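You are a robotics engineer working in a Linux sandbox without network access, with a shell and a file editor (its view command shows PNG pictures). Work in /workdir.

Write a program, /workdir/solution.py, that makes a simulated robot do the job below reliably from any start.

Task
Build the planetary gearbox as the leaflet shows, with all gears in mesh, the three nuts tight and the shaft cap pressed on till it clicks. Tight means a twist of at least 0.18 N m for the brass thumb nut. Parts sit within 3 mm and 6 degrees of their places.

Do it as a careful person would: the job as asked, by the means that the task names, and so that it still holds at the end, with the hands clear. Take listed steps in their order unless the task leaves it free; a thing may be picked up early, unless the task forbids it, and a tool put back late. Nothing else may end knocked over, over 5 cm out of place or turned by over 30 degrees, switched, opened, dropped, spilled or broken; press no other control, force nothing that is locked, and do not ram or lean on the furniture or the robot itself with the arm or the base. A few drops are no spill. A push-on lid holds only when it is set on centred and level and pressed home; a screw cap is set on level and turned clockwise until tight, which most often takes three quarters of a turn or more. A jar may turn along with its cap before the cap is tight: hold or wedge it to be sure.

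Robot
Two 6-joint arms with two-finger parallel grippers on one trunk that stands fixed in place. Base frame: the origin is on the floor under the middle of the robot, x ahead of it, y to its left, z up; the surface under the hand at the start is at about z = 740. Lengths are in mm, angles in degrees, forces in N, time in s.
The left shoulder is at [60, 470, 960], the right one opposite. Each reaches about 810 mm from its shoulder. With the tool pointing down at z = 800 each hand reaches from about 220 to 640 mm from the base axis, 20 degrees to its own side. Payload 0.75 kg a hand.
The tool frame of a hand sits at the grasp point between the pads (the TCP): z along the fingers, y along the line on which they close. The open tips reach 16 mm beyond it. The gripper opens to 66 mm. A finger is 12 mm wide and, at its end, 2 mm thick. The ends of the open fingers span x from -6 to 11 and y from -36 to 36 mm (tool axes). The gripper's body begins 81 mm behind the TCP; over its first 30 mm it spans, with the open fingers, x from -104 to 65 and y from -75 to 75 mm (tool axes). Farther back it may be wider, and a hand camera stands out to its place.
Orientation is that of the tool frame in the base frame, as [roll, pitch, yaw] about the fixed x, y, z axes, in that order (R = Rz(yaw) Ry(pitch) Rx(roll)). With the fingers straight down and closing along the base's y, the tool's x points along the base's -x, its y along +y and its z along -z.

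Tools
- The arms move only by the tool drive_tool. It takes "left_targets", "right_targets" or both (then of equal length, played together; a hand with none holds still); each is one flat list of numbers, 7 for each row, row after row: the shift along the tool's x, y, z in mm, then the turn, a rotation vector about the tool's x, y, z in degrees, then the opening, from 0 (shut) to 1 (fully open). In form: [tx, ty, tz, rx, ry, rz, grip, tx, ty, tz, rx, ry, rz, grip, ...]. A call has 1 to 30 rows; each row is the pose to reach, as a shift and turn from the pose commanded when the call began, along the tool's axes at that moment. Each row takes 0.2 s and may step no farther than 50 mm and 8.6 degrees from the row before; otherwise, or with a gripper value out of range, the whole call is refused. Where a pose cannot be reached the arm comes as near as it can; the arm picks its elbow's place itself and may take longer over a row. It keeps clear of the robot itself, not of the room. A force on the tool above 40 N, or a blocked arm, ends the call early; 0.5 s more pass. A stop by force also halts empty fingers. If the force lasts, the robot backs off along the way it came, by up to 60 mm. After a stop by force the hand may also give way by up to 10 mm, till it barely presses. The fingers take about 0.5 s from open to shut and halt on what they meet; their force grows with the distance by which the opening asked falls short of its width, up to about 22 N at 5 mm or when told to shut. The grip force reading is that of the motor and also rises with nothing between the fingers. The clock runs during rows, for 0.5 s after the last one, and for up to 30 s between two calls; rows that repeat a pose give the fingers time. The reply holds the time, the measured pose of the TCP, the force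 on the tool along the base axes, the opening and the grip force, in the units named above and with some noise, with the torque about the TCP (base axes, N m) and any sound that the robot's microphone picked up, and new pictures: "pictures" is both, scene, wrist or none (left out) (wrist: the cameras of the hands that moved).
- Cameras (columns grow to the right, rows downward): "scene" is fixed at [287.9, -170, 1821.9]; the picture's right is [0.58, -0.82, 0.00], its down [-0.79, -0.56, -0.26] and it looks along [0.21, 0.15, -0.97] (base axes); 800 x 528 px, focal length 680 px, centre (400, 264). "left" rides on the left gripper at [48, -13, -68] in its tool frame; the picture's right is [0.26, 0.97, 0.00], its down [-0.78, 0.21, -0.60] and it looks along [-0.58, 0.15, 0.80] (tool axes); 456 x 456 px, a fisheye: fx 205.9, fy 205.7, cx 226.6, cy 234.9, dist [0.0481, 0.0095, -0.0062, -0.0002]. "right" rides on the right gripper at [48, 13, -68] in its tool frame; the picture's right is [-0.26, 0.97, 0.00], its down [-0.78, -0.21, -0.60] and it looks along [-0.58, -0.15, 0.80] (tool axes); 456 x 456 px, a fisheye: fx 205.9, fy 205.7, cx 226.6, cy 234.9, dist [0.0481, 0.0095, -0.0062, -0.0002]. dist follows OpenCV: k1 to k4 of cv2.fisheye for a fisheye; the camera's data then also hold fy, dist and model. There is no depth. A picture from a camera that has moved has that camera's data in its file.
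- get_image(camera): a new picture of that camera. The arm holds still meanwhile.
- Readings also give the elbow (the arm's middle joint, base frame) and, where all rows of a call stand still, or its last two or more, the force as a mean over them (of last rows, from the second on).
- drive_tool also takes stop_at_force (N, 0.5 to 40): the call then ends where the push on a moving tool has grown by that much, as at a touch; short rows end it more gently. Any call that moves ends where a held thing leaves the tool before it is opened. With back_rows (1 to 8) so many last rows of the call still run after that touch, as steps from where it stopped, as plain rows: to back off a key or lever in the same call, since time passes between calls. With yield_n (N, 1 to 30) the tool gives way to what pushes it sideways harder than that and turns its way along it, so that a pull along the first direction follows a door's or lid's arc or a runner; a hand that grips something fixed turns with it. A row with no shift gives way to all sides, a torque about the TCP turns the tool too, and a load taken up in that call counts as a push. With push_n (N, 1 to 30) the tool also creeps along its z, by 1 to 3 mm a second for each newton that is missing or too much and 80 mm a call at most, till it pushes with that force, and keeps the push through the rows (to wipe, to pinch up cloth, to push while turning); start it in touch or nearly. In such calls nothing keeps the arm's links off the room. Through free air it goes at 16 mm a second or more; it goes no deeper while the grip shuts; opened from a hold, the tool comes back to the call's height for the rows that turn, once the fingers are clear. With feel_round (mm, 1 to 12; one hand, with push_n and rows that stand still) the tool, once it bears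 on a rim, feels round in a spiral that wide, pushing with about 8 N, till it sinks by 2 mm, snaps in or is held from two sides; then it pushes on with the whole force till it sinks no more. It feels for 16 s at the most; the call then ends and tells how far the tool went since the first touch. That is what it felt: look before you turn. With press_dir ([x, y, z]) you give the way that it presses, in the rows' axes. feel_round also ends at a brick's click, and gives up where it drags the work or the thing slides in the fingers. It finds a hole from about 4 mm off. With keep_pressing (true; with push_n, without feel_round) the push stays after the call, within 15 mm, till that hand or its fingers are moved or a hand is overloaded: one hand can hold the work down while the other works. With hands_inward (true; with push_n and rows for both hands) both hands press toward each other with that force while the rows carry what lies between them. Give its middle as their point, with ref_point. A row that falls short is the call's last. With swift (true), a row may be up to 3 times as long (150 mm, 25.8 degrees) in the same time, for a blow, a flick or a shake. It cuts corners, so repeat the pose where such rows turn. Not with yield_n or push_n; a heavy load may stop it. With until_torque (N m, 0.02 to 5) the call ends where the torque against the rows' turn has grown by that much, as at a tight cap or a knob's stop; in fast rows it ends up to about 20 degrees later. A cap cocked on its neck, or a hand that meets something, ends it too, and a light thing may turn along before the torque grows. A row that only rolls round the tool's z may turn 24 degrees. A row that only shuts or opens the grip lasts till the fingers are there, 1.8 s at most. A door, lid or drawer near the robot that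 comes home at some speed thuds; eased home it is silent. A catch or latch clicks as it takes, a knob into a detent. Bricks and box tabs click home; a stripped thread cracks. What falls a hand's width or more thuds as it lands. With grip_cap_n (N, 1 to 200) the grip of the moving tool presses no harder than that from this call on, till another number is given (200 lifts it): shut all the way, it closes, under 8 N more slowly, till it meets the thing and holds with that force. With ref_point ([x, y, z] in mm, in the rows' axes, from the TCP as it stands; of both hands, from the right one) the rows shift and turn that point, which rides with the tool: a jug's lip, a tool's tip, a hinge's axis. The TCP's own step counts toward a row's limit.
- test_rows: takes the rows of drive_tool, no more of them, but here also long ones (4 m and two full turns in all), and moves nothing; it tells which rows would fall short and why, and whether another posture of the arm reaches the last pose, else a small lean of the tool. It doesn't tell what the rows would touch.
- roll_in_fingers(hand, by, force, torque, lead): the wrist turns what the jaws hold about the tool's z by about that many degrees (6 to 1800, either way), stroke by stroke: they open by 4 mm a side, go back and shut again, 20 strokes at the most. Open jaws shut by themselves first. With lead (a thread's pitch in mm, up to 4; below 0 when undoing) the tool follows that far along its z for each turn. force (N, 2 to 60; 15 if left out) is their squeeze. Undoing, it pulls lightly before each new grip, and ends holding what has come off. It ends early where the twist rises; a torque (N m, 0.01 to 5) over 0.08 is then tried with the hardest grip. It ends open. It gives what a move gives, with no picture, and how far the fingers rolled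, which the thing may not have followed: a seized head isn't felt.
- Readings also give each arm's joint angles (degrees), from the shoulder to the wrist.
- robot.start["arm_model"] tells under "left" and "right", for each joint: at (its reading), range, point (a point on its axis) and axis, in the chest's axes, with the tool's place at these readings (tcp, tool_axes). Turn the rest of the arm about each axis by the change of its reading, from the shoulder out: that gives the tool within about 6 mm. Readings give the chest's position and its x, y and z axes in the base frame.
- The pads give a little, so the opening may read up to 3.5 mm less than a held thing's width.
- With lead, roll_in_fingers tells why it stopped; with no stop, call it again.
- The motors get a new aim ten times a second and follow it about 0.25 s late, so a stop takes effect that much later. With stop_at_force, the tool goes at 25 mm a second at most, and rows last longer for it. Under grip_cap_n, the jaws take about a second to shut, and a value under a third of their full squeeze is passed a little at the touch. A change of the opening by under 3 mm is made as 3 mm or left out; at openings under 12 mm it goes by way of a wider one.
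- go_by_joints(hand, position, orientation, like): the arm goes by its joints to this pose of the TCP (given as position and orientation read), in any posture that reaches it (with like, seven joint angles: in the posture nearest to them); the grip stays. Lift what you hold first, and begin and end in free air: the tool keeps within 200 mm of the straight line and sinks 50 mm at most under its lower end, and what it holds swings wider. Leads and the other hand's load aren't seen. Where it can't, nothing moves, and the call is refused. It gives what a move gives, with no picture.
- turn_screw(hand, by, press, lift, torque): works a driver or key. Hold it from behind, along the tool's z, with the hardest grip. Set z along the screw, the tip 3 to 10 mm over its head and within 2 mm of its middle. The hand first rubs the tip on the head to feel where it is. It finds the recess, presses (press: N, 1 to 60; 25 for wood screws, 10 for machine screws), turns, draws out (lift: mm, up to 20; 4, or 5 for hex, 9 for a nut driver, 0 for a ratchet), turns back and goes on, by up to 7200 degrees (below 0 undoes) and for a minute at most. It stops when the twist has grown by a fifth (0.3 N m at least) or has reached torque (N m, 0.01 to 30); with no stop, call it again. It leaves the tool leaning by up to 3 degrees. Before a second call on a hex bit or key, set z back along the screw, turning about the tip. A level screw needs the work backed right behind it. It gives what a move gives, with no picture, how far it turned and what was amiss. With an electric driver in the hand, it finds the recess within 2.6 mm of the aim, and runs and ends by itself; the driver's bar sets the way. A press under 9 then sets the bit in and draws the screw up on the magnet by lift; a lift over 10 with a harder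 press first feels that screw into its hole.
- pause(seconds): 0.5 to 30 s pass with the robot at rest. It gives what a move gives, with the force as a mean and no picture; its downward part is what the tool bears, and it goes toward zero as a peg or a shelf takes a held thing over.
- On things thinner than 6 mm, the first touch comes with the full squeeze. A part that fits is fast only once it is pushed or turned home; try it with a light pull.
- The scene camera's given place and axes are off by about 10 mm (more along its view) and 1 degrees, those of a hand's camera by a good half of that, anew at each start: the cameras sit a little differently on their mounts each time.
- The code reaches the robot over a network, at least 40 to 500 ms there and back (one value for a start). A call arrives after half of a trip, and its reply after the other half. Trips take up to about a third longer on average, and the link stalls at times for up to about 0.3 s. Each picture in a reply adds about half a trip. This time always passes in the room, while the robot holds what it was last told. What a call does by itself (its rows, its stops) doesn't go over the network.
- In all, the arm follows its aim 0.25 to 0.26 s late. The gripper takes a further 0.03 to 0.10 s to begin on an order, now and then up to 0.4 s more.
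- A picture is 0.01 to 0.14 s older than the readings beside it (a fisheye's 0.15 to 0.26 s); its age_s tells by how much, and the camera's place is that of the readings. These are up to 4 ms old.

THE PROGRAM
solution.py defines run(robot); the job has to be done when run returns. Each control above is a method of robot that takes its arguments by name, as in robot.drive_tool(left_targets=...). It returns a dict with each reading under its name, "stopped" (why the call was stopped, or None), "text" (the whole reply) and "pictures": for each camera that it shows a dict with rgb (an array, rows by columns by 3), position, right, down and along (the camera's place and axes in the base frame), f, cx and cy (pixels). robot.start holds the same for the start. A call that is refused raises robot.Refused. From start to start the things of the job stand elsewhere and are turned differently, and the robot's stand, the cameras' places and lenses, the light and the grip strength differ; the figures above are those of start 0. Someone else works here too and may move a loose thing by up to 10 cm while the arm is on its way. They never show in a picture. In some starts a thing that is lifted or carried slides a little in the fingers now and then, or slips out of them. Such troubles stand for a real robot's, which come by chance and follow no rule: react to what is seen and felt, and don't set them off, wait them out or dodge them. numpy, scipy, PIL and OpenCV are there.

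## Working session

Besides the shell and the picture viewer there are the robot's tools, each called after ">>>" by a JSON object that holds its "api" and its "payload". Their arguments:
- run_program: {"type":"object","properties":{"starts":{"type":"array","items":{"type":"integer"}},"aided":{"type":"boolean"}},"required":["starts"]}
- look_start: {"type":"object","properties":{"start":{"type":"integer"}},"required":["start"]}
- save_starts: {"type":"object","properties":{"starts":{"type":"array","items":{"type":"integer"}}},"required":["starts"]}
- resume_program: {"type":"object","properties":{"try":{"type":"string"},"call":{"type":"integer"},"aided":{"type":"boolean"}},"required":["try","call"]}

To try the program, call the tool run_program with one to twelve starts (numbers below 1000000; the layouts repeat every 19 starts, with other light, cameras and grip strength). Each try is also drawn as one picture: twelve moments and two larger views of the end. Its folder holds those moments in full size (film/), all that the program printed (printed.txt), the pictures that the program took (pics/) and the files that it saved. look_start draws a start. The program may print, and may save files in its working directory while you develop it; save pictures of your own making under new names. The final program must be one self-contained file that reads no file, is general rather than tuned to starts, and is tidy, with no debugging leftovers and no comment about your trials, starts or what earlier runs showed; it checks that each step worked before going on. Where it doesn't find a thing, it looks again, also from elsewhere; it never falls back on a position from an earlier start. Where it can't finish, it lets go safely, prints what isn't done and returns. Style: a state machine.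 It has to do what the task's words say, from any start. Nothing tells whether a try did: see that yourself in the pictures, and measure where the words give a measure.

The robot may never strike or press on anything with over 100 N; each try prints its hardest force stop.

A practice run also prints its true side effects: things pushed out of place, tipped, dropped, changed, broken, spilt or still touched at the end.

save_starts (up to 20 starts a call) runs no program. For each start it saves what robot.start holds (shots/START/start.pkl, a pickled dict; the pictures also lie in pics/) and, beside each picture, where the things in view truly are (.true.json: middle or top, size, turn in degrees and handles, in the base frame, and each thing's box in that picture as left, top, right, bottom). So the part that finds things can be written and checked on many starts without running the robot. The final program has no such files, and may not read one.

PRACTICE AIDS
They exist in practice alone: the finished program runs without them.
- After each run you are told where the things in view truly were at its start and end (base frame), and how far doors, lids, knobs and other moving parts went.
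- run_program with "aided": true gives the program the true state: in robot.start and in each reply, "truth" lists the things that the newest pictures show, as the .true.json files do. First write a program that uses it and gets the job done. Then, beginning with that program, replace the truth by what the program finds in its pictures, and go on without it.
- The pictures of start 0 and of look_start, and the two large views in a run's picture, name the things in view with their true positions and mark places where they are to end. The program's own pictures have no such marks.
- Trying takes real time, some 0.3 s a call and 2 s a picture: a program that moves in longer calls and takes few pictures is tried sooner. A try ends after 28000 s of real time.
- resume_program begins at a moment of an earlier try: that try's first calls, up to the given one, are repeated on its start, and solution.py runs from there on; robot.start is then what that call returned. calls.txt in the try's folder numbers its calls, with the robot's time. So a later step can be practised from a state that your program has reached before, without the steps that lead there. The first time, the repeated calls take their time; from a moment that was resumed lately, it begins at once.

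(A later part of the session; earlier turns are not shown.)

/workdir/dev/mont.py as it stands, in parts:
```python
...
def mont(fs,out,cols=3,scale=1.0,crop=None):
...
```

View /workdir/v/a.png

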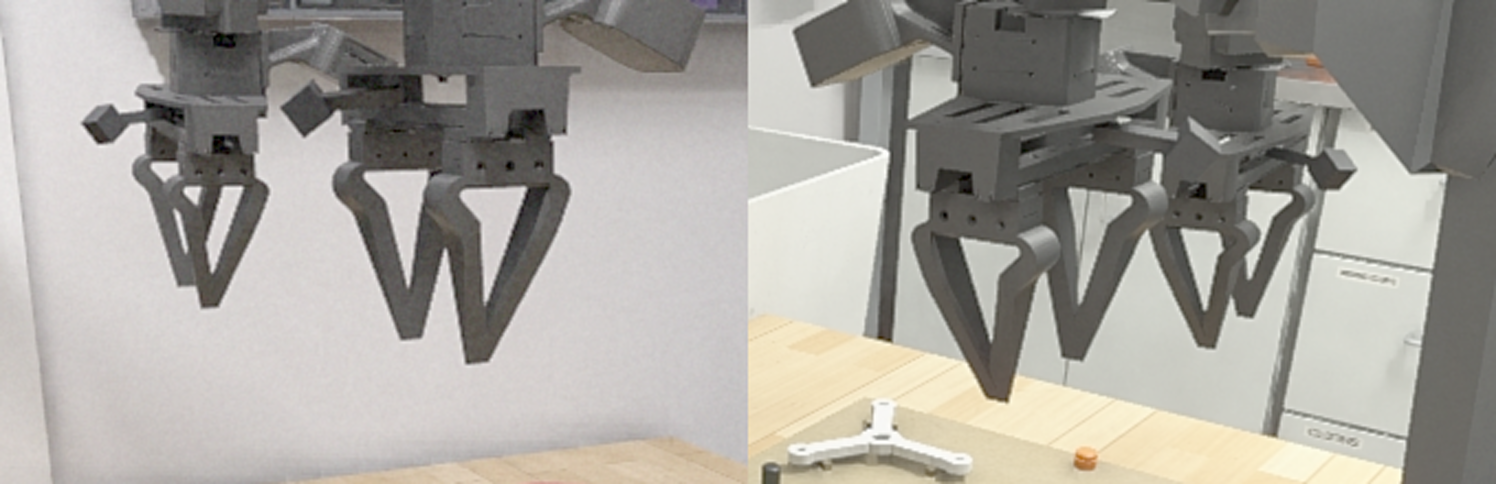

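```bash
cd /workdir; cat > dev/base1.py <<'E'
import numpy as np, cv2, pickle, os, time
from scipy.spatial.transform import Rotation as Rot
np.set_printoptions(precision=2,suppress=True,linewidth=200)
def rpy(o): return Rot.from_euler('xyz',o,degrees=True).as_matrix()
def rz(a):
    c,s=np.cos(np.radians(a)),np.sin(np.radians(a)); return np.array([[c,-s,0],[s,c,0],[0,0,1.]])
def ry(a):
    c,s=np.cos(np.radians(a)),np.sin(np.radians(a)); return np.array([[c,0,s],[0,1.,0],[-s,0,c]])
def rv(R): return Rot.from_matrix(R).as_rotvec(degrees=True)
def mat(v): return Rot.from_rotvec(v,degrees=True).as_matrix()
def wrap(a): return (a+180)%360-180
SH={'left':np.array([60,470,960.]),'right':np.array([60,-470,960.])}
UP=np.array([59.55,0,300.]);FORE=300.;HAND=199.75
def fk(side,q):
    R1=rz(q[0]);R2=R1@ry(q[1]);R3=R2@ry(q[2]);R=R3@rz(q[3])@ry(q[4])@rz(q[5])
    return SH[side]+R2@UP+R3[:,2]*FORE+R[:,2]*HAND,R
def ik(side,p,R,near=None):
    w=p-HAND*R[:,2]-SH[side]; az=np.degrees(np.arctan2(w[1],w[0])); r=np.hypot(w[0],w[1]); d=np.linalg.norm(w); u=np.linalg.norm(UP)
    c=(d*d-u*u-FORE**2)/(2*u*FORE)
    if abs(c)>1: return None
    e=np.arccos(c); off=np.degrees(np.arctan2(UP[0],UP[2]))
    q2=np.degrees(np.arctan2(r,w[2])-np.arctan2(FORE*np.sin(e),u+FORE*np.cos(e)))-off; q3=np.degrees(e)+off
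    M=(rz(az)@ry(q2+q3)).T@R
    q5=np.degrees(np.arccos(np.clip(M[2,2],-1,1))); q4=np.degrees(np.arctan2(M[1,2],M[0,2])); q6=np.degrees(np.arctan2(M[2,1],-M[2,0]))
    return np.array([az,q2,q3,q4,q5,q6])
def toolR(az,tilt,flip=False): return rz(az)@ry(180-tilt)@rz(180*flip)
def radial(side,p): return np.degrees(np.arctan2(p[1]-SH[side][1],p[0]-SH[side][0]))
LOG=[]
class Arm:
    def __init__(s,robot,side):
        s.robot=robot; s.side=side; s.r=robot.start; s.g=1.0; s.cp,s.cR=s.p,s.R
    @property
    def p(s): return np.array(s.r[s.side+'_position'])
    @property
    def R(s): return rpy(s.r[s.side+'_orientation'])
    @property
    def q(s): return ik(s.side,s.p,s.R)
    @property
    def cq(s): return ik(s.side,s.cp,s.cR)
    def log(s,kind,k=None):
        LOG.append(dict(kind=kind,side=s.side,cp=s.cp.copy(),cR=s.cR.copy(),k=k,r=dict(s.r)))
    def poses(s,ps,**k):
        for i in range(0,len(ps),30):
            rows=[]
            for p,R in ps[i:i+30]: rows+=[*(s.cR.T@(p-s.cp)),*rv(s.cR.T@R),s.g]
            s.r=s.robot.drive_tool(**{s.side+'_targets':[float(x) for x in rows]},**k)
            s.cp,s.cR=p,R; s.log('rows',k)
            if s.r['stopped'] or 'reach' in s.r['text']: print('STOP',s.r['stopped'],[l for l in s.r['text'].split('\n') if 'reach' in l])
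        return s.r
    def joints(s,q,hold=0,**k):
        q0=s.cq; n=1
        while True:
            ps=[fk(s.side,q0+(q-q0)*i/n) for i in range(n+1)]
            if all(np.linalg.norm(a[0]-b[0])<30 and np.linalg.norm(rv(a[1].T@b[1]))<8 for a,b in zip(ps,ps[1:])): break
            n+=1
        return s.poses(ps[1:]+[ps[-1]]*hold,**k)
    def go(s,p,R,**k):
        q=ik(s.side,np.array(p,float),R)
        if q is None or q[1]>68.5 or abs(q[5])>173: print('unreachable',p,q); return None
        return s.joints(q,**k)
    def absolute(s,p,R):
        s.r=s.robot.go_by_joints(hand=s.side,position=[float(x) for x in p],orientation=[float(x) for x in Rot.from_matrix(R).as_euler('xyz',degrees=True)])
        s.cp,s.cR=np.array(p,float),R; s.log('abs')
    def pause(s,t):
        s.r=s.robot.pause(seconds=t); s.log('pause')
    def pic(s,cam=None,tag=''):
        r=s.robot.get_image(camera=cam or s.side)
        LOG.append(dict(kind='pic',side=s.side,tag=tag,cp=s.cp.copy(),cR=s.cR.copy(),r=dict(s.r),pic=r['pictures'][cam or s.side],cam=cam or s.side,truth=r.get('truth')))
        return r
    def show(s,t=''):
        r=s.r;h=s.side
        print(t,r['t'],r[h+'_position'],'dq',s.q-s.cq,'F',r[h+'_force'],'gap',r[h+'_finger_gap'],r[h+'_grasp_force'],r['stopped'])
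def save():
    pickle.dump(LOG,open('log.pkl','wb'))
E
cat > dev/e2.py <<'E'
def run(robot):
    L=Arm(robot,'left');R=Arm(robot,'right')
    R.absolute([300,-400,1000],toolR(0,0));R.show()
    L.absolute([400,250,980],toolR(-20,10));L.show()
    p=np.array([500,60,900.])
    L.go(p,toolR(radial('left',p),30));L.show()
    for i in range(4): L.pause(2);L.show('pause')
    q0=L.cq
    seq=[0.1]*15+[-0.1]*30+[0.1]*30+[-0.5]*6+[0.5]*6+[-1.5]
    q=q0.copy()
    for d in seq:
        q=q+d*np.array([2,1,1,3,2,3.]); L.joints(q); L.show('st')
    for i in range(4): L.pause(5);L.show('pause')
    for g in (1,.75,.5,.3,.15,0,1):
        L.g=g; L.joints(q,hold=3); L.show('g'); L.pic(tag='grip')
    save()
E
cat dev/base1.py dev/e2.py > solution.py
```

```text
(no output)
```

>>> {"api": "run_program", "payload": {"starts": [0,1]}}

```text
start 0: the program ran to its end; ended at 124 s after 113 calls; force stops 0; side effects: none; picture: runs/004_start0/film.png
truly, at the start (base frame, mm): steel dowel middle [430.0, 150.0, 763.0], turned -90.0 degrees; planet gear middle [440.0, 395.0, 759.0], turned -90.0 degrees; steel dowel middle [488.0, 150.0, 763.0], turned -90.0 degrees; planet gear middle [445.0, 207.0, 755.0], turned -16.0 degrees; steel dowel middle [546.0, 150.0, 763.0], turned -90.0 degrees; planet gear middle [376.0, 145.0, 753.0], turned 53.0 degrees; blue bearing middle [510.0, 400.0, 757.0], turned -90.0 degrees; blue bearing middle [510.0, 340.0, 757.0], turned -90.0 degrees; blue bearing middle [510.0, 280.0, 757.0], turned -90.0 degrees; blue bearing middle [510.0, 220.0, 757.0], turned -90.0 degrees; sun gear middle [640.0, 210.0, 780.0], turned -90.0 degrees; ring gear middle [645.0, 360.0, 760.0], turned 148.0 degrees; three-armed cover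 middle [601.0, -320.0, 761.0], turned -90.0 degrees; hand crank middle [686.0, -87.0, 765.0], turned 92.0 degrees; brass thumb nut middle [435.0, -140.0, 758.0], turned -90.0 degrees; brass thumb nut middle [435.0, -205.0, 758.0], turned -90.0 degrees
truly, at the end (base frame, mm): steel dowel middle [430.0, 150.0, 763.0], turned -90.0 degrees; planet gear middle [440.0, 395.0, 759.0], turned -90.0 degrees; steel dowel middle [488.0, 150.0, 763.0], turned -90.0 degrees; planet gear middle [445.0, 207.0, 755.0], turned -16.0 degrees; steel dowel middle [546.0, 150.0, 763.0], turned -90.0 degrees; planet gear middle [376.0, 145.0, 753.0], turned 53.0 degrees; blue bearing middle [510.0, 400.0, 757.0], turned -90.0 degrees; blue bearing middle [510.0, 340.0, 757.0], turned -90.0 degrees; blue bearing middle [510.0, 220.0, 757.0], turned -90.0 degrees; sun gear middle [640.0, 210.0, 780.0], turned -90.0 degrees; ring gear middle [645.0, 360.0, 760.0], turned 148.0 degrees; three-armed cover middle [601.0, -320.0, 761.0], turned -90.0 degrees; hand crank middle [686.0, -87.0, 765.0], turned 92.0 degrees; brass thumb nut middle [435.0, -140.0, 758.0], turned -90.0 degrees; brass thumb nut middle [435.0, -205.0, 758.0], turned -90.0 degrees; brass thumb nut middle [393.0, -274.0, 755.0], turned 119.0 degrees
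5 0.09] F [-3.2, 2.9, -0.9] gap 65.9 0.0 None
st 79.8 [500.4, 80.7, 867.3] dq [0.09 1.66 0.71 0.31 0.54 0.33] F [-2.8, 2.2, -0.7] gap 65.9 0.0 None
st 80.6 [495.1, 66.8, 871.6] dq [ 0.05  2.18  0.71  0.49  0.61 -0.22] F [-1.3, 0.7, -2.6] gap 65.9 0.0 None
st 81.4 [490.9, 52.5, 880.7] dq [0.15 2.32 0.69 0.27 0.45 0.22] F [-0.9, 0.6, -2.9] gap 65.9 0.1 None
st 82.4 [485.7, 39.4, 890.8] dq [0.26 2.24 0.86 0.04 0.43 0.11] F [-0.3, 0.6, -4.3] gap 65.9 0.0 None
st 83.2 [478.7, 25.8, 900.7] dq [ 0.2   2.15  1.1  -0.03  0.45  0.52] F [-0.4, -0.3, -3.5] gap 65.9 0.0 None
st 84.0 [484.8, 33.2, 899.9] dq [-0.11  1.65  0.61 -0.52 -0.2   0.07] F [0.6, 0.4, -0.8] gap 65.9 0.1 None
st 84.9 [493.4, 46.1, 898.1] dq [-0.02  1.17  0.02 -0.25 -0.08  0.02] F [1.2, -1.4, 0.1] gap 65.9 0.0 None
st 85.7 [498.6, 59.8, 892.8] dq [ 0.02  0.67  0.03 -0.57  0.    0.38] F [0.8, -1.8, 2.3] gap 65.9 0.1 None
st 86.5 [503.9, 73.1, 883.2] dq [-0.12  0.82 -0.33 -0.14  0.17 -0.38] F [0.4, -0.5, 2.1] gap 65.9 0.1 None
st 87.3 [508.2, 87.0, 874.6] dq [-0.15  0.76 -0.46 -0.35  0.27 -0.09] F [0.2, -1.2, 1.4] gap 65.9 0.0 None
st 88.2 [513.1, 103.3, 865.7] dq [ 0.06  0.58 -0.22 -0.53  0.05 -0.04] F [1.5, -0.6, 2.4] gap 65.9 0.1 None
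st 89.2 [495.0, 67.5, 871.6] dq [ 0.21  2.03  1.02 -0.06  0.35  0.53] F [-0.5, -0.2, -2.7] gap 65.9 0.0 None
pause 94.8 [496.0, 66.0, 874.6] dq [ 0.17  1.94  0.7  -0.05  0.37  0.3 ] F [1.4, -1.8, -1.9] gap 65.9 0.0 None
pause 100.4 [496.4, 65.1, 876.7] dq [ 0.13  1.81  0.6  -0.02  0.29  0.24] F [2.5, -0.8, -1.4] gap 65.9 0.1 None
pause 106.0 [496.9, 64.7, 878.3] dq [ 0.13  1.71  0.51 -0.03  0.28  0.25] F [2.4, -1.9, -1.7] gap 65.9 0.1 None
pause 111.6 [497.1, 64.4, 879.7] dq [ 0.16  1.62  0.41 -0.2   0.36  0.41] F [2.7, -1.0, -1.4] gap 65.9 0.0 None
g 113.0 [497.2, 64.3, 880.0] dq [ 0.16  1.58  0.46 -0.2   0.26  0.41] F [1.7, -1.9, -1.3] gap 65.9 0.1 None
g 114.8 [497.4, 64.2, 880.3] dq [ 0.17  1.55  0.48 -0.21  0.16  0.42] F [3.4, -2.4, -0.5] gap 50.0 0.1 None
g 116.5 [496.5, 65.2, 880.0] dq [ 0.16  1.51  0.5  -0.12  0.6   0.43] F [-1.8, 2.7, -1.5] gap 33.0 0.0 None
g 118.3 [496.7, 65.0, 880.4] dq [0.12 1.53 0.37 0.06 0.7  0.26] F [0.2, 0.4, -2.4] gap 19.9 0.0 None
g 120.0 [497.0, 64.7, 880.8] dq [0.12 1.53 0.32 0.06 0.65 0.25] F [-0.9, -0.1, -1.6] gap 10.1 0.0 None
g 121.8 [497.3, 64.4, 881.3] dq [0.12 1.53 0.25 0.07 0.62 0.25] F [0.4, -0.8, -1.9] gap 0.0 17.4 None
g 123.8 [497.4, 64.8, 881.6] dq [0.14 1.47 0.3  0.13 0.63 0.31] F [-2.2, 1.9, -1.4] gap 65.9 0.0 None

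start 1: the program ran to its end; ended at 123 s after 113 calls; force stops 0; side effects: none; picture: runs/004_start1/film.png
truly, at the start (base frame, mm): steel dowel middle [480.0, 150.0, 763.0], turned -90.0 degrees; planet gear middle [490.0, 395.0, 759.0], turned -90.0 degrees; steel dowel middle [538.0, 150.0, 763.0], turned -90.0 degrees; planet gear middle [490.0, 320.0, 759.0], turned -90.0 degrees; steel dowel middle [596.0, 150.0, 763.0], turned -90.0 degrees; planet gear middle [416.0, 164.0, 751.0], turned -126.0 degrees; blue bearing middle [560.0, 400.0, 757.0], turned -90.0 degrees; blue bearing middle [560.0, 340.0, 757.0], turned -90.0 degrees; blue bearing middle [560.0, 280.0, 757.0], turned -90.0 degrees; blue bearing middle [560.0, 220.0, 757.0], turned -90.0 degrees; sun gear middle [690.0, 210.0, 780.0], turned -90.0 degrees; ring gear middle [753.0, 345.0, 757.0], turned -35.0 degrees; three-armed cover middle [651.0, -320.0, 761.0], turned -90.0 degrees; hand crank middle [685.0, -158.0, 765.0], turned -90.0 degrees; brass thumb nut middle [485.0, -140.0, 758.0], turned -90.0 degrees; brass thumb nut middle [485.0, -205.0, 758.0], turned -90.0 degrees
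truly, at the end (base frame, mm): steel dowel middle [480.0, 150.0, 763.0], turned -90.0 degrees; planet gear middle [490.0, 395.0, 759.0], turned -90.0 degrees; steel dowel middle [538.0, 150.0, 763.0], turned -90.0 degrees; planet gear middle [490.0, 320.0, 759.0], turned -90.0 degrees; steel dowel middle [596.0, 150.0, 763.0], turned -90.0 degrees; planet gear middle [416.0, 164.0, 751.0], turned -126.0 degrees; blue bearing middle [560.0, 400.0, 757.0], turned -90.0 degrees; blue bearing middle [560.0, 340.0, 757.0], turned -90.0 degrees; blue bearing middle [560.0, 280.0, 757.0], turned -90.0 degrees; blue bearing middle [560.0, 220.0, 757.0], turned -90.0 degrees; sun gear middle [690.0, 210.0, 780.0], turned -90.0 degrees; ring gear middle [753.0, 345.0, 757.0], turned -35.0 degrees; three-armed cover middle [651.0, -320.0, 761.0], turned -90.0 degrees; hand crank middle [685.0, -158.0, 765.0], turned -90.0 degrees; brass thumb nut middle [485.0, -140.0, 758.0], turned -90.0 degrees; brass thumb nut middle [485.0, -205.0, 758.0], turned -90.0 degrees
0.81  0.36 -0.1   0.21] F [0.2, 1.7, -0.7] gap 65.9 0.0 None
st 79.2 [499.5, 81.2, 866.8] dq [0.07 1.56 0.96 0.31 0.49 0.13] F [-2.2, 2.7, -1.2] gap 65.9 0.1 None
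st 80.0 [493.9, 66.5, 871.1] dq [-0.01  2.04  1.1   0.32  0.26 -0.05] F [1.7, -1.1, -3.9] gap 65.9 0.0 None
st 80.8 [490.6, 54.3, 880.6] dq [ 0.31  2.04  1.21 -0.02  0.21  0.59] F [0.5, -0.7, -2.7] gap 65.9 0.1 None
st 81.6 [484.1, 39.1, 890.5] dq [0.09 2.1  1.16 0.24 0.3  0.24] F [0.6, -1.2, -3.3] gap 65.9 0.1 None
st 82.5 [480.3, 23.4, 903.1] dq [0.12 2.26 0.66 0.07 0.15 0.19] F [3.2, -3.8, -1.4] gap 65.9 0.0 None
st 83.3 [486.2, 32.7, 902.2] dq [-0.1   1.7   0.11 -0.21  0.12 -0.6 ] F [3.5, -2.5, -0.6] gap 65.9 0.0 None
st 84.1 [493.1, 45.9, 898.5] dq [-0.16  1.17 -0.1   0.26  0.14 -0.76] F [1.9, -2.4, 1.7] gap 65.9 0.0 None
st 84.9 [498.3, 59.3, 892.1] dq [-0.06  0.84 -0.2  -0.44  0.26 -0.23] F [-0.1, 0.3, 2.4] gap 65.9 0.0 None
st 85.7 [502.8, 74.0, 882.6] dq [-0.12  0.68 -0.03 -0.21  0.2  -0.24] F [-0.8, 0.3, 1.0] gap 65.9 0.1 None
st 86.5 [508.1, 88.4, 873.4] dq [-0.01  0.62  0.07 -0.51 -0.21  0.05] F [0.6, -0.4, 1.5] gap 65.9 0.0 None
st 87.3 [512.0, 104.0, 862.9] dq [ 0.    0.71  0.06 -0.35 -0.07 -0.12] F [-0.4, 0.7, 0.6] gap 65.9 0.0 None
st 88.3 [496.6, 66.5, 873.3] dq [0.17 2.2  0.39 0.29 0.7  0.4 ] F [-0.5, 0.1, -1.9] gap 65.9 0.0 None
pause 93.9 [497.9, 65.0, 875.6] dq [0.15 2.07 0.38 0.28 0.14 0.21] F [1.1, -0.7, -1.5] gap 65.9 0.1 None
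pause 99.5 [498.2, 64.7, 877.0] dq [0.13 2.   0.26 0.36 0.24 0.04] F [0.6, -1.4, -1.9] gap 65.9 0.1 None
pause 105.1 [498.4, 64.2, 878.0] dq [0.15 1.92 0.26 0.2  0.12 0.18] F [1.4, -0.9, -1.0] gap 65.9 0.2 None
pause 110.7 [498.6, 63.8, 878.9] dq [0.13 1.88 0.18 0.21 0.14 0.15] F [1.7, -0.7, -0.3] gap 65.9 0.0 None
g 112.1 [498.6, 63.7, 879.1] dq [0.12 1.88 0.14 0.22 0.18 0.14] F [0.7, -0.5, -1.3] gap 65.9 0.0 None
g 113.9 [497.5, 63.6, 879.0] dq [ 0.13  1.84  0.17 -0.19  0.39  0.19] F [-0.2, 0.4, -1.3] gap 50.0 0.0 None
g 115.4 [497.5, 63.5, 879.2] dq [ 0.12  1.79  0.25 -0.18  0.26  0.18] F [1.0, -0.2, -1.2] gap 33.1 0.1 None
g 117.2 [497.6, 63.5, 879.4] dq [ 0.13  1.79  0.21 -0.19  0.3   0.19] F [1.5, -0.8, -1.5] gap 19.9 0.1 None
g 118.9 [497.6, 63.4, 879.8] dq [ 0.12  1.77  0.16 -0.18  0.37  0.18] F [0.4, -0.8, -1.5] gap 10.1 0.1 None
g 120.7 [497.7, 63.4, 880.0] dq [ 0.13  1.77  0.12 -0.19  0.41  0.19] F [0.7, -0.6, 0.1] gap 0.0 25.7 None
g 122.6 [497.8, 63.3, 880.2] dq [ 0.13  1.74  0.18 -0.19  0.29  0.19] F [1.2, -0.8, -1.0] gap 65.9 0.1 None
```

```bash
cd /workdir; python3 -c "import matplotlib" ; cat > dev/plot.py <<'E'
import cv2,numpy as np
COL=[(200,0,0),(0,0,220),(0,150,0),(0,140,200),(150,0,150),(120,120,0),(0,0,0)]
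def plot(series,w=600,h=260,title='',lines=True,ylim=None):
    im=np.full((h,w,3),255,np.uint8)
    series=[(np.arange(len(s)),np.array(s,float)) if not isinstance(s,tuple) else (np.array(s[0],float),np.array(s[1],float)) for s in series]
    X=np.concatenate([s[0] for s in series]);Y=np.concatenate([s[1] for s in series])
    x0,x1,y0,y1=np.nanmin(X),np.nanmax(X),np.nanmin(Y),np.nanmax(Y)
    if ylim: y0,y1=ylim
    f=lambda x,y:(int(45+(x-x0)/(x1-x0+1e-9)*(w-55)),int(h-20-(y-y0)/(y1-y0+1e-9)*(h-35)))
    for t in np.linspace(0,1,5):
        y=y0+t*(y1-y0);cv2.line(im,f(x0,y),f(x1,y),(220,220,220));cv2.putText(im,'%.2f'%y,(0,f(x0,y)[1]+4),0,.35,(0,0,0))
        x=x0+t*(x1-x0);cv2.line(im,f(x,y0),f(x,y1),(220,220,220));cv2.putText(im,'%.1f'%x,(f(x,y0)[0]-15,h-5),0,.35,(0,0,0))
    for k,(x,y) in enumerate(series):
        P=[f(a,b) for a,b in zip(x,y) if np.isfinite(b)]
        for p in P: cv2.circle(im,p,1 if lines else 2,COL[k%7],-1)
        if lines: cv2.polylines(im,[np.array(P)],False,COL[k%7])
    cv2.putText(im,title,(50,12),0,.45,(0,0,0))
    return im
def grid(ims,cols,out):
    ims=list(ims)
    while len(ims)%cols: ims.append(ims[0]*0+255)
    cv2.imwrite(out,np.vstack([np.hstack(ims[i:i+cols]) for i in range(0,len(ims),cols)]))
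E
cat > dev/a2.py <<'E'
import sys; sys.path.insert(0,'dev')
from base1 import *; from plot import *
ims=[]
Ls=[pickle.load(open(f'runs/004_start{s}/log.pkl','rb')) for s in (0,1)]
for j in range(6):
    se=[]
    for L in Ls:
        E=[e for e in L if e['side']=='left' and e['kind']!='pic'][1:]
        q=np.array([ik('left',np.array(e['r']['left_position']),rpy(e['r']['left_orientation'])) for e in E])
        c=np.array([ik('left',e['cp'],e['cR']) for e in E])
        se.append(q[:,j]-c[0,j])
    ims.append(plot([c[:,j]-c[0,j]]+se,title='j%d'%j))
grid(ims,3,'v/a.png')
E
python3 dev/a2.py; head -8 runs/004_start0/printed.txt
```

```text
 1.8 [299.9, -398.7, 996.6] dq [0.27 0.76 0.02 0.03 0.05 0.06] F [2.9, 2.4, 0.9] gap 65.9 0.0 None
 3.3 [398.6, 248.8, 970.1] dq [-0.26  1.39 -0.02  0.01  0.28 -0.81] F [5.1, -4.1, 0.5] gap 65.9 0.1 None
 5.5 [495.1, 66.7, 887.0] dq [ 0.13  0.35  1.31  0.1   0.44 -0.38] F [-5.4, 5.2, -0.2] gap 65.9 0.2 None
pause 8.1 [495.9, 65.7, 887.1] dq [ 0.11  0.49  1.1   0.11  0.31 -0.41] F [-4.8, 4.9, 0.1] gap 65.9 0.0 None
pause 10.7 [496.1, 65.2, 887.4] dq [ 0.08  0.56  0.91  0.13  0.43 -0.45] F [-4.2, 4.2, 0.4] gap 65.9 0.0 None
pause 13.3 [496.4, 64.7, 887.8] dq [ 0.06  0.59  0.81  0.15  0.4  -0.48] F [-3.9, 3.0, -0.5] gap 65.9 0.1 None
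pause 15.9 [496.5, 64.4, 887.9] dq [ 0.06  0.64  0.71  0.07  0.46 -0.33] F [-3.4, 3.3, 0.5] gap 65.9 0.1 None
st 16.8 [496.9, 64.3, 887.9] dq [-0.1   0.51  0.72 -0.3  -0.03  0.07] F [-1.2, 0.8, -0.1] gap 65.9 0.1 NoneTraceback (most recent call last):
  File "<string>", line 1, in <module>
    import matplotlib
ModuleNotFoundError: No module named 'matplotlib'
```

View /workdir/v/a.png

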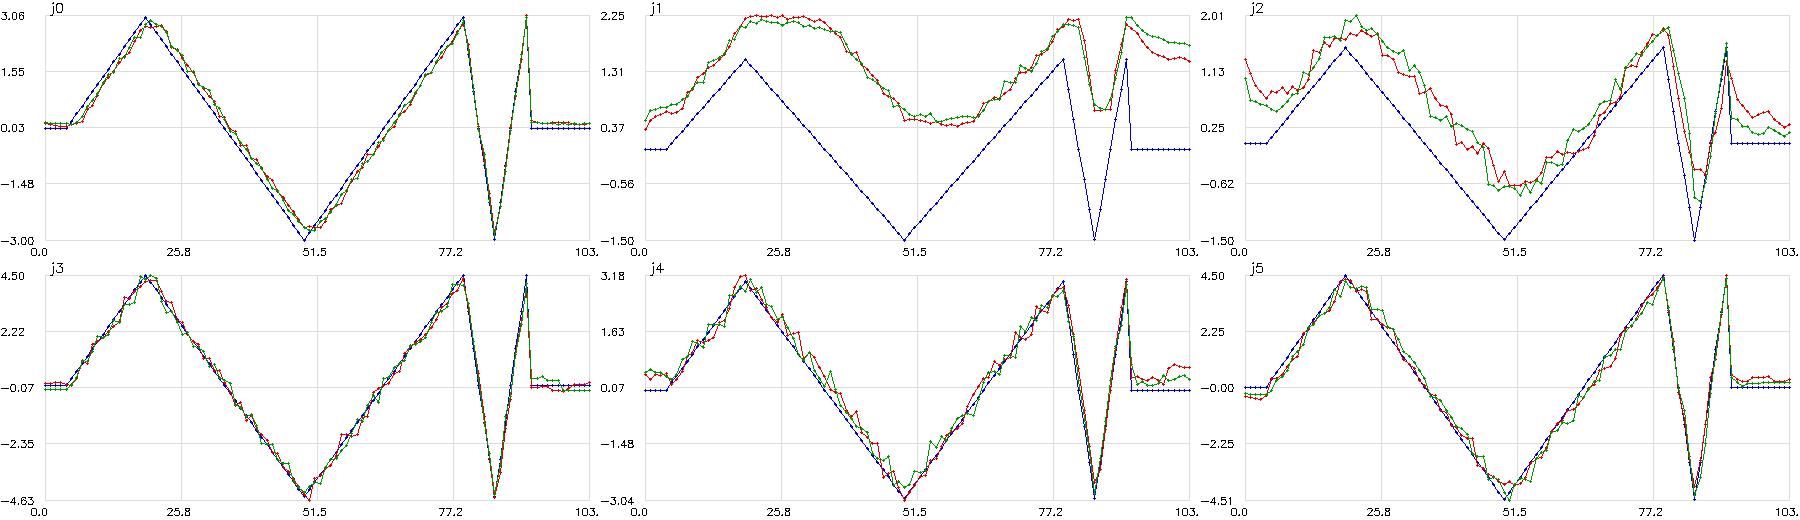

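```bash
cd /workdir; cat > dev/e3.py <<'E'
def run(robot):
    L=Arm(robot,'left');R=Arm(robot,'right')
    R.absolute([300,-400,1000],toolR(0,0))
    L.absolute([400,250,980],toolR(-20,10))
    p=np.array([500,60,900.])
    L.go(p,toolR(radial('left',p),30))
    L.pause(20)
    q=L.cq
    for i in range(25): L.joints(q); LOG[-1]['tag']='z1'
    for i in range(25): L.joints(q,hold=3); LOG[-1]['tag']='z4'
    for i in range(25): L.pause(0.5); LOG[-1]['tag']='p'
    for i in range(25): L.poses([(L.cp+[0,0,-0.02],L.cR)]); LOG[-1]['tag']='t'
    for i in range(25): L.poses([(L.cp+[0,0,-0.5],L.cR)],stop_at_force=30); LOG[-1]['tag']='s'
    L.go(p,toolR(radial('left',p),30))
    def view(A,p,daz,tilt,flip):
        p=np.array(p,float)
        if A.go(p,toolR(radial(A.side,p)+daz,tilt,flip),hold=2) is not None: A.pic(tag='cal')
    for p,daz,t in [([545,0,900],0,40),([545,0,880],25,45),([545,0,880],-25,45),([540,80,880],0,25),([500,-40,880],0,40),([480,160,840],0,20),([510,280,830],0,10),([510,280,830],40,30),([620,210,870],0,30),([620,350,850],0,20),([440,330,820],0,0),([440,330,900],-30,10),([400,150,900],0,0)]:
        view(L,p,daz,t,0)
    view(L,[400,250,950],-15,20,0)
    view(L,[400,250,950],-15,20,1)
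    print(L.cq)
    for p,daz,t in [([545,0,900],-15,40),([545,0,860],-15,35),([545,0,850],-35,45),([560,60,860],-15,30),([500,30,860],-15,30),([520,-30,870],-15,40),([480,160,830],-15,30),([510,280,810],-15,30),([510,280,830],-50,30),([640,210,860],-15,35),([640,350,850],-15,30),([440,330,810],-15,30),([440,330,900],-40,20),([400,150,900],-20,15),([620,130,900],-15,70),([640,130,960],-15,80),([640,50,960],-15,85)]:
        view(L,p,daz,t,1)
    L.go([400,350,980],toolR(-40,20,1))
    for p,daz,t in [([545,0,900],0,40),([545,0,880],25,45),([545,0,880],-25,45),([600,-320,860],0,15),([660,-100,850],0,45),([435,-170,830],0,10),([400,-400,830],0,0)]:
        view(R,p,daz,t,0)
    view(R,[400,-250,950],15,20,0)
    view(R,[400,-250,950],15,20,1)
    for p,daz,t in [([545,0,900],15,40),([545,0,860],15,35),([545,0,850],35,45),([600,-320,860],15,25),([600,-320,820],15,25),([660,-100,840],15,45),([435,-170,820],15,30),([400,-400,820],15,30)]:
        view(R,p,daz,t,1)
    save()
E
cat dev/base1.py dev/e3.py > solution.py
```

```text
(no output)
```

>>> {"api": "run_program", "payload": {"starts": [0]}}

```text
start 0: the program ran to its end; ended at 285 s after 229 calls; force stops 0; side effects: none; picture: runs/005_start0/film.png
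truly, at the start (base frame, mm): steel dowel middle [430.0, 150.0, 763.0], turned -90.0 degrees; planet gear middle [440.0, 395.0, 759.0], turned -90.0 degrees; steel dowel middle [488.0, 150.0, 763.0], turned -90.0 degrees; planet gear middle [445.0, 207.0, 755.0], turned -16.0 degrees; steel dowel middle [546.0, 150.0, 763.0], turned -90.0 degrees; planet gear middle [376.0, 145.0, 753.0], turned 53.0 degrees; blue bearing middle [510.0, 400.0, 757.0], turned -90.0 degrees; blue bearing middle [510.0, 340.0, 757.0], turned -90.0 degrees; blue bearing middle [510.0, 280.0, 757.0], turned -90.0 degrees; blue bearing middle [510.0, 220.0, 757.0], turned -90.0 degrees; sun gear middle [640.0, 210.0, 780.0], turned -90.0 degrees; ring gear middle [645.0, 360.0, 760.0], turned 148.0 degrees; three-armed cover middle [601.0, -320.0, 761.0], turned -90.0 degrees; hand crank middle [686.0, -87.0, 765.0], turned 92.0 degrees; brass thumb nut middle [435.0, -140.0, 758.0], turned -90.0 degrees; brass thumb nut middle [435.0, -205.0, 758.0], turned -90.0 degrees
truly, at the end (base frame, mm): steel dowel middle [430.0, 150.0, 763.0], turned -90.0 degrees; planet gear middle [440.0, 395.0, 759.0], turned -90.0 degrees; steel dowel middle [488.0, 150.0, 763.0], turned -90.0 degrees; planet gear middle [445.0, 207.0, 755.0], turned -16.0 degrees; steel dowel middle [546.0, 150.0, 763.0], turned -90.0 degrees; planet gear middle [376.0, 145.0, 753.0], turned 53.0 degrees; blue bearing middle [510.0, 400.0, 757.0], turned -90.0 degrees; blue bearing middle [510.0, 340.0, 757.0], turned -90.0 degrees; blue bearing middle [510.0, 280.0, 757.0], turned -90.0 degrees; blue bearing middle [510.0, 220.0, 757.0], turned -90.0 degrees; sun gear middle [640.0, 210.0, 780.0], turned -90.0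 degrees; ring gear middle [645.0, 360.0, 760.0], turned 148.0 degrees; three-armed cover middle [601.0, -320.0, 761.0], turned -90.0 degrees; hand crank middle [686.0, -87.0, 765.0], turned 92.0 degrees; brass thumb nut middle [435.0, -140.0, 758.0], turned -90.0 degrees; brass thumb nut middle [435.0, -205.0, 758.0], turned -90.0 degrees
[ -29.92    1.04  112.78   -8.25   47.38 -157.43]
```

```bash
cd /workdir; cat > dev/a3.py <<'E'
import sys; sys.path.insert(0,'dev')
from base1 import *; from plot import *
L=pickle.load(open('runs/005_start0/log.pkl','rb'))
E=[e for e in L if e.get('tag') in ('z1','z4','p','t','s')]
q=np.array([ik('left',np.array(e['r']['left_position']),rpy(e['r']['left_orientation'])) for e in E])
P=np.array([e['r']['left_position'] for e in E]);O=np.array([rv(rpy(e['r']['left_orientation'])@e['cR'].T) for e in E]);F=np.array([e['r']['left_force'] for e in E]);T=np.array([e['r']['left_ft_torque'] for e in E])
ims=[plot(list((P-P[0]).T),title='pos',ylim=(-4,4)),plot(list(O.T),title='ori'),plot(list(F.T),title='F'),plot(list((q-q[0]).T[:3]),title='q012'),plot(list((q-q[0]).T[3:]),title='q345'),plot(list(T.T),title='T')]
grid(ims,3,'v/a.png')
print([ (i,e['side']) for i,e in enumerate(x for x in L if x['kind']=='pic')][-1])
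E
python3 dev/a3.py
```

```text
(48, 'right')
```

View /workdir/v/a.png

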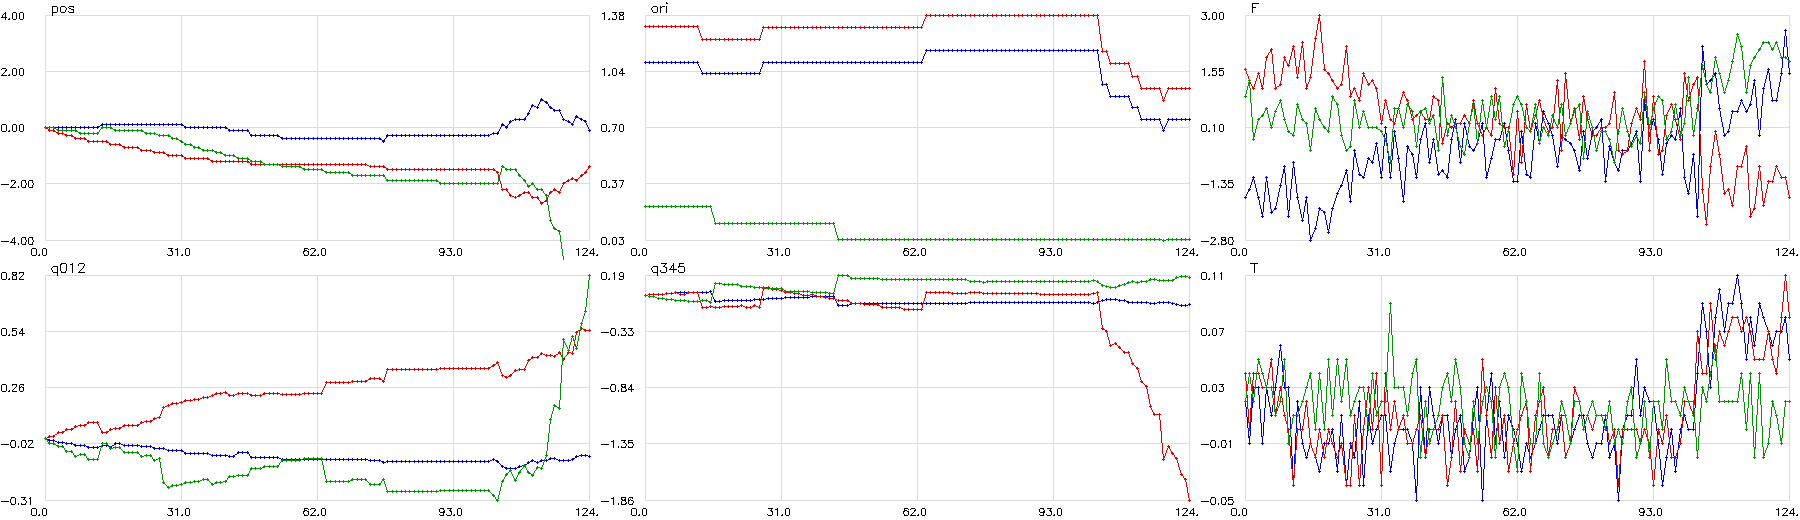

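```bash
cd /workdir; cat > dev/a4.py <<'E'
import sys; sys.path.insert(0,'dev')
from base1 import *; from mont import mont
L=pickle.load(open(sys.argv[1]+'/log.pkl','rb'))
P=[e for e in L if e['kind']=='pic']
ims=[]
for i in map(int,sys.argv[4:]):
    im=P[i]['pic']['rgb'][...,::-1].copy(); cv2.putText(im,str(i),(5,20),0,.6,(0,0,255),1); ims.append(im)
mont(ims,'v/a.png',int(sys.argv[2]),float(sys.argv[3]))
E
python3 dev/a4.py runs/005_start0 4 1.07 1 2 4 15 16 17 18 19 21 22 24 25
```

```text
(no output)
```

View /workdir/v/a.png

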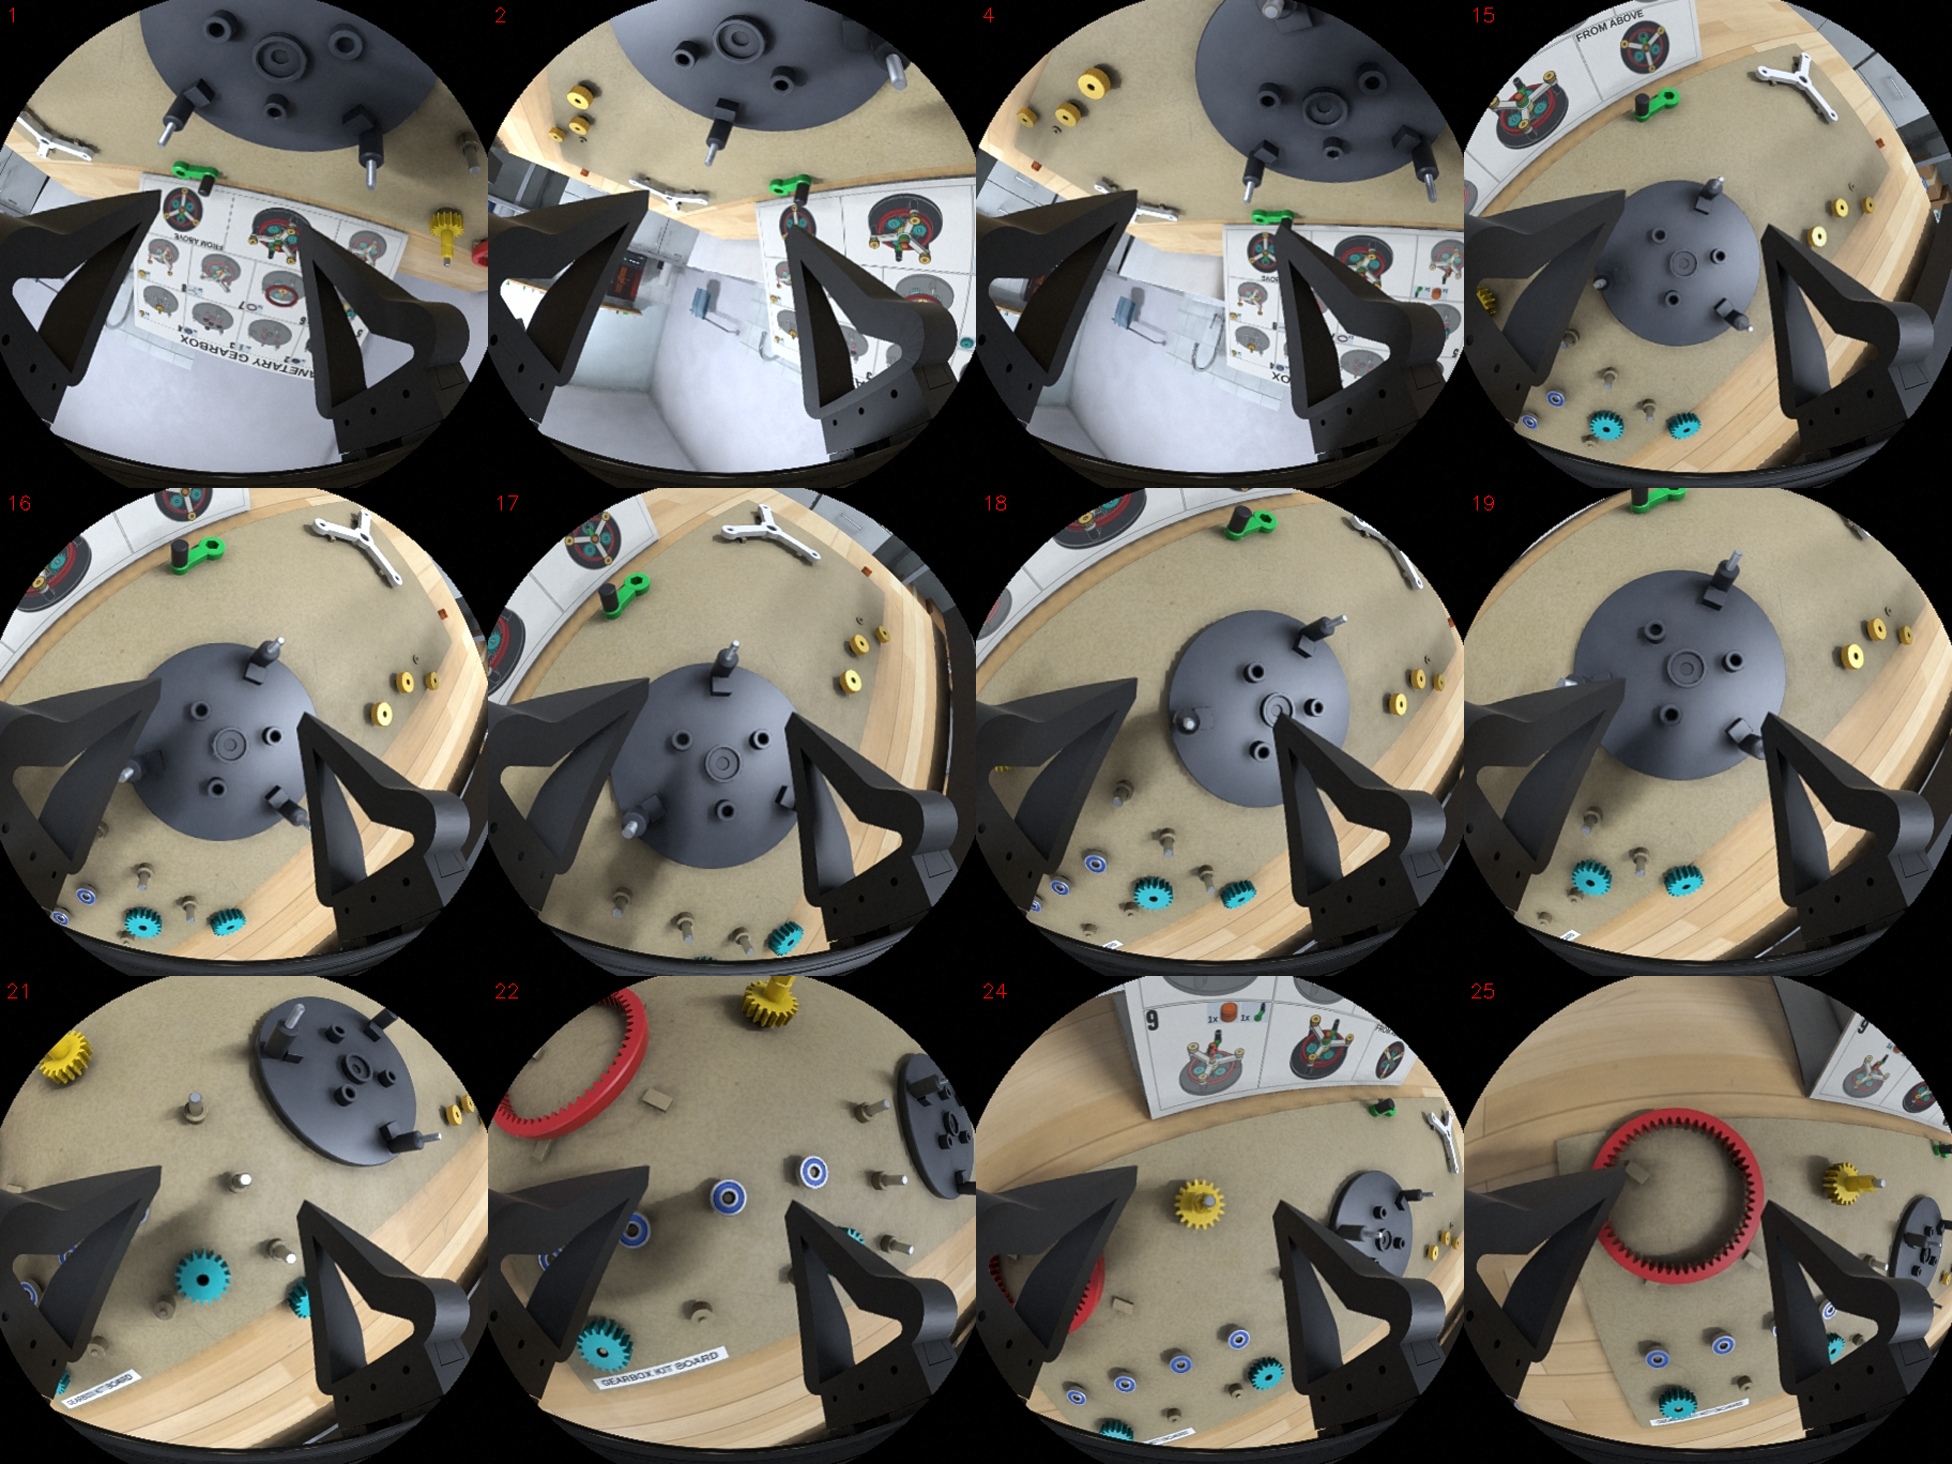

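```bash
cd /workdir; cat > dev/cam.py <<'E'
import numpy as np,cv2
def proj_c(pic,X):
    X=np.asarray(X,float); r=np.hypot(X[...,0],X[...,1])+1e-12; th=np.arctan2(r,X[...,2]); k=pic['dist']; t2=th*th
    d=th*(1+t2*(k[0]+t2*(k[1]+t2*(k[2]+t2*k[3]))))/r
    return np.stack([pic['f']*d*X[...,0]+pic['cx'],pic['fy']*d*X[...,1]+pic['cy']],-1)
def ray_c(pic,uv):
    uv=np.asarray(uv,float); x=(uv[...,0]-pic['cx'])/pic['f']; y=(uv[...,1]-pic['cy'])/pic['fy']; d=np.hypot(x,y)+1e-12; th=d.copy(); k=pic['dist']
    for i in range(8):
        t2=th*th; th=d/(1+t2*(k[0]+t2*(k[1]+t2*(k[2]+t2*k[3]))))
    return np.stack([np.sin(th)*x/d,np.sin(th)*y/d,np.cos(th)],-1)
def camRt(pic): return np.array([pic['right'],pic['down'],pic['along']]).T,np.array(pic['position'])
def virt(pic,uv,fov,size,up=(0,-1,0)):
    z=ray_c(pic,uv); x=np.cross(z,up); x/=np.linalg.norm(x); y=np.cross(z,x)
    a=np.tan(np.radians(fov/2))*np.linspace(-1,1,size); X=z+a[None,:,None]*x+a[:,None,None]*y
    m=proj_c(pic,X).astype(np.float32)
    return cv2.remap(pic['rgb'][...,::-1].copy(),m[...,0],m[...,1],cv2.INTER_CUBIC)
E
python3 dev/a4.py runs/005_start0 3 1.4 29 30 31
```

```text
(no output)
```

View /workdir/v/a.png

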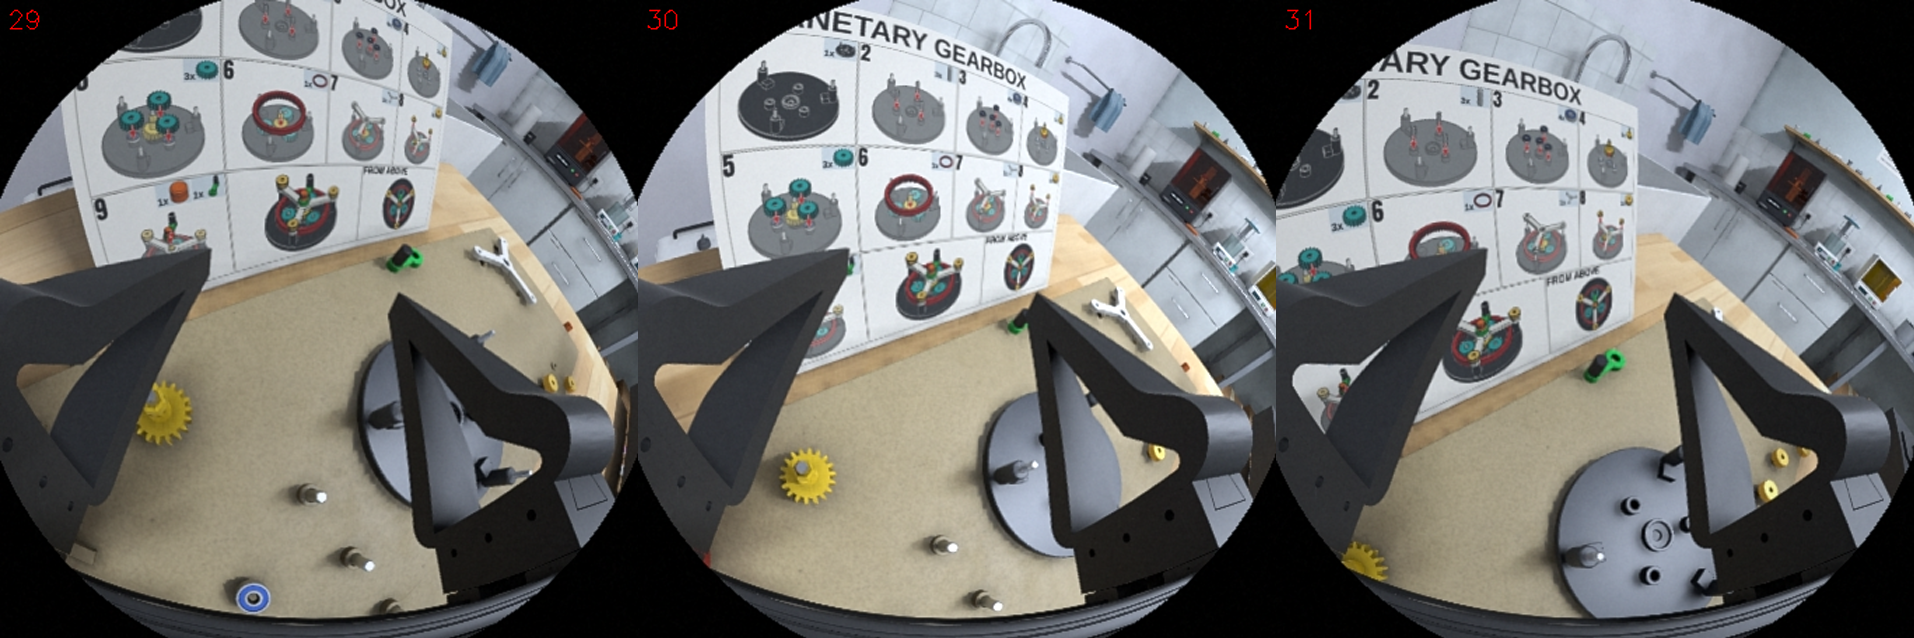

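```bash
cd /workdir; cat > dev/a5.py <<'E'
import sys; sys.path.insert(0,'dev')
from base1 import *; from mont import mont; from cam import *
L=pickle.load(open('runs/005_start0/log.pkl','rb'))
P=[e['pic'] for e in L if e['kind']=='pic']
L0=pickle.load(open('runs/003_start0/log.pkl','rb'))
Q=[e[4]['pictures'][e[1]] for e in L0 if e[0]=='pic' and e[1] in e[4]['pictures']]
ims=[virt(P[31],(110,105),24,470),virt(P[31],(187,108),20,470),virt(P[29],(110,95),26,470),virt(P[24],(225,70),28,470),
 virt(Q[1],(270,75),28,470,(0,1,0)),virt(Q[2],(243,80),32,470,(0,1,0)),virt(P[16],(178,8),26,470),virt(P[17],(100,50),22,470)]
mont(ims,'v/a.png',4,1)
E
python3 dev/a5.py
```

```text
(no output)
```

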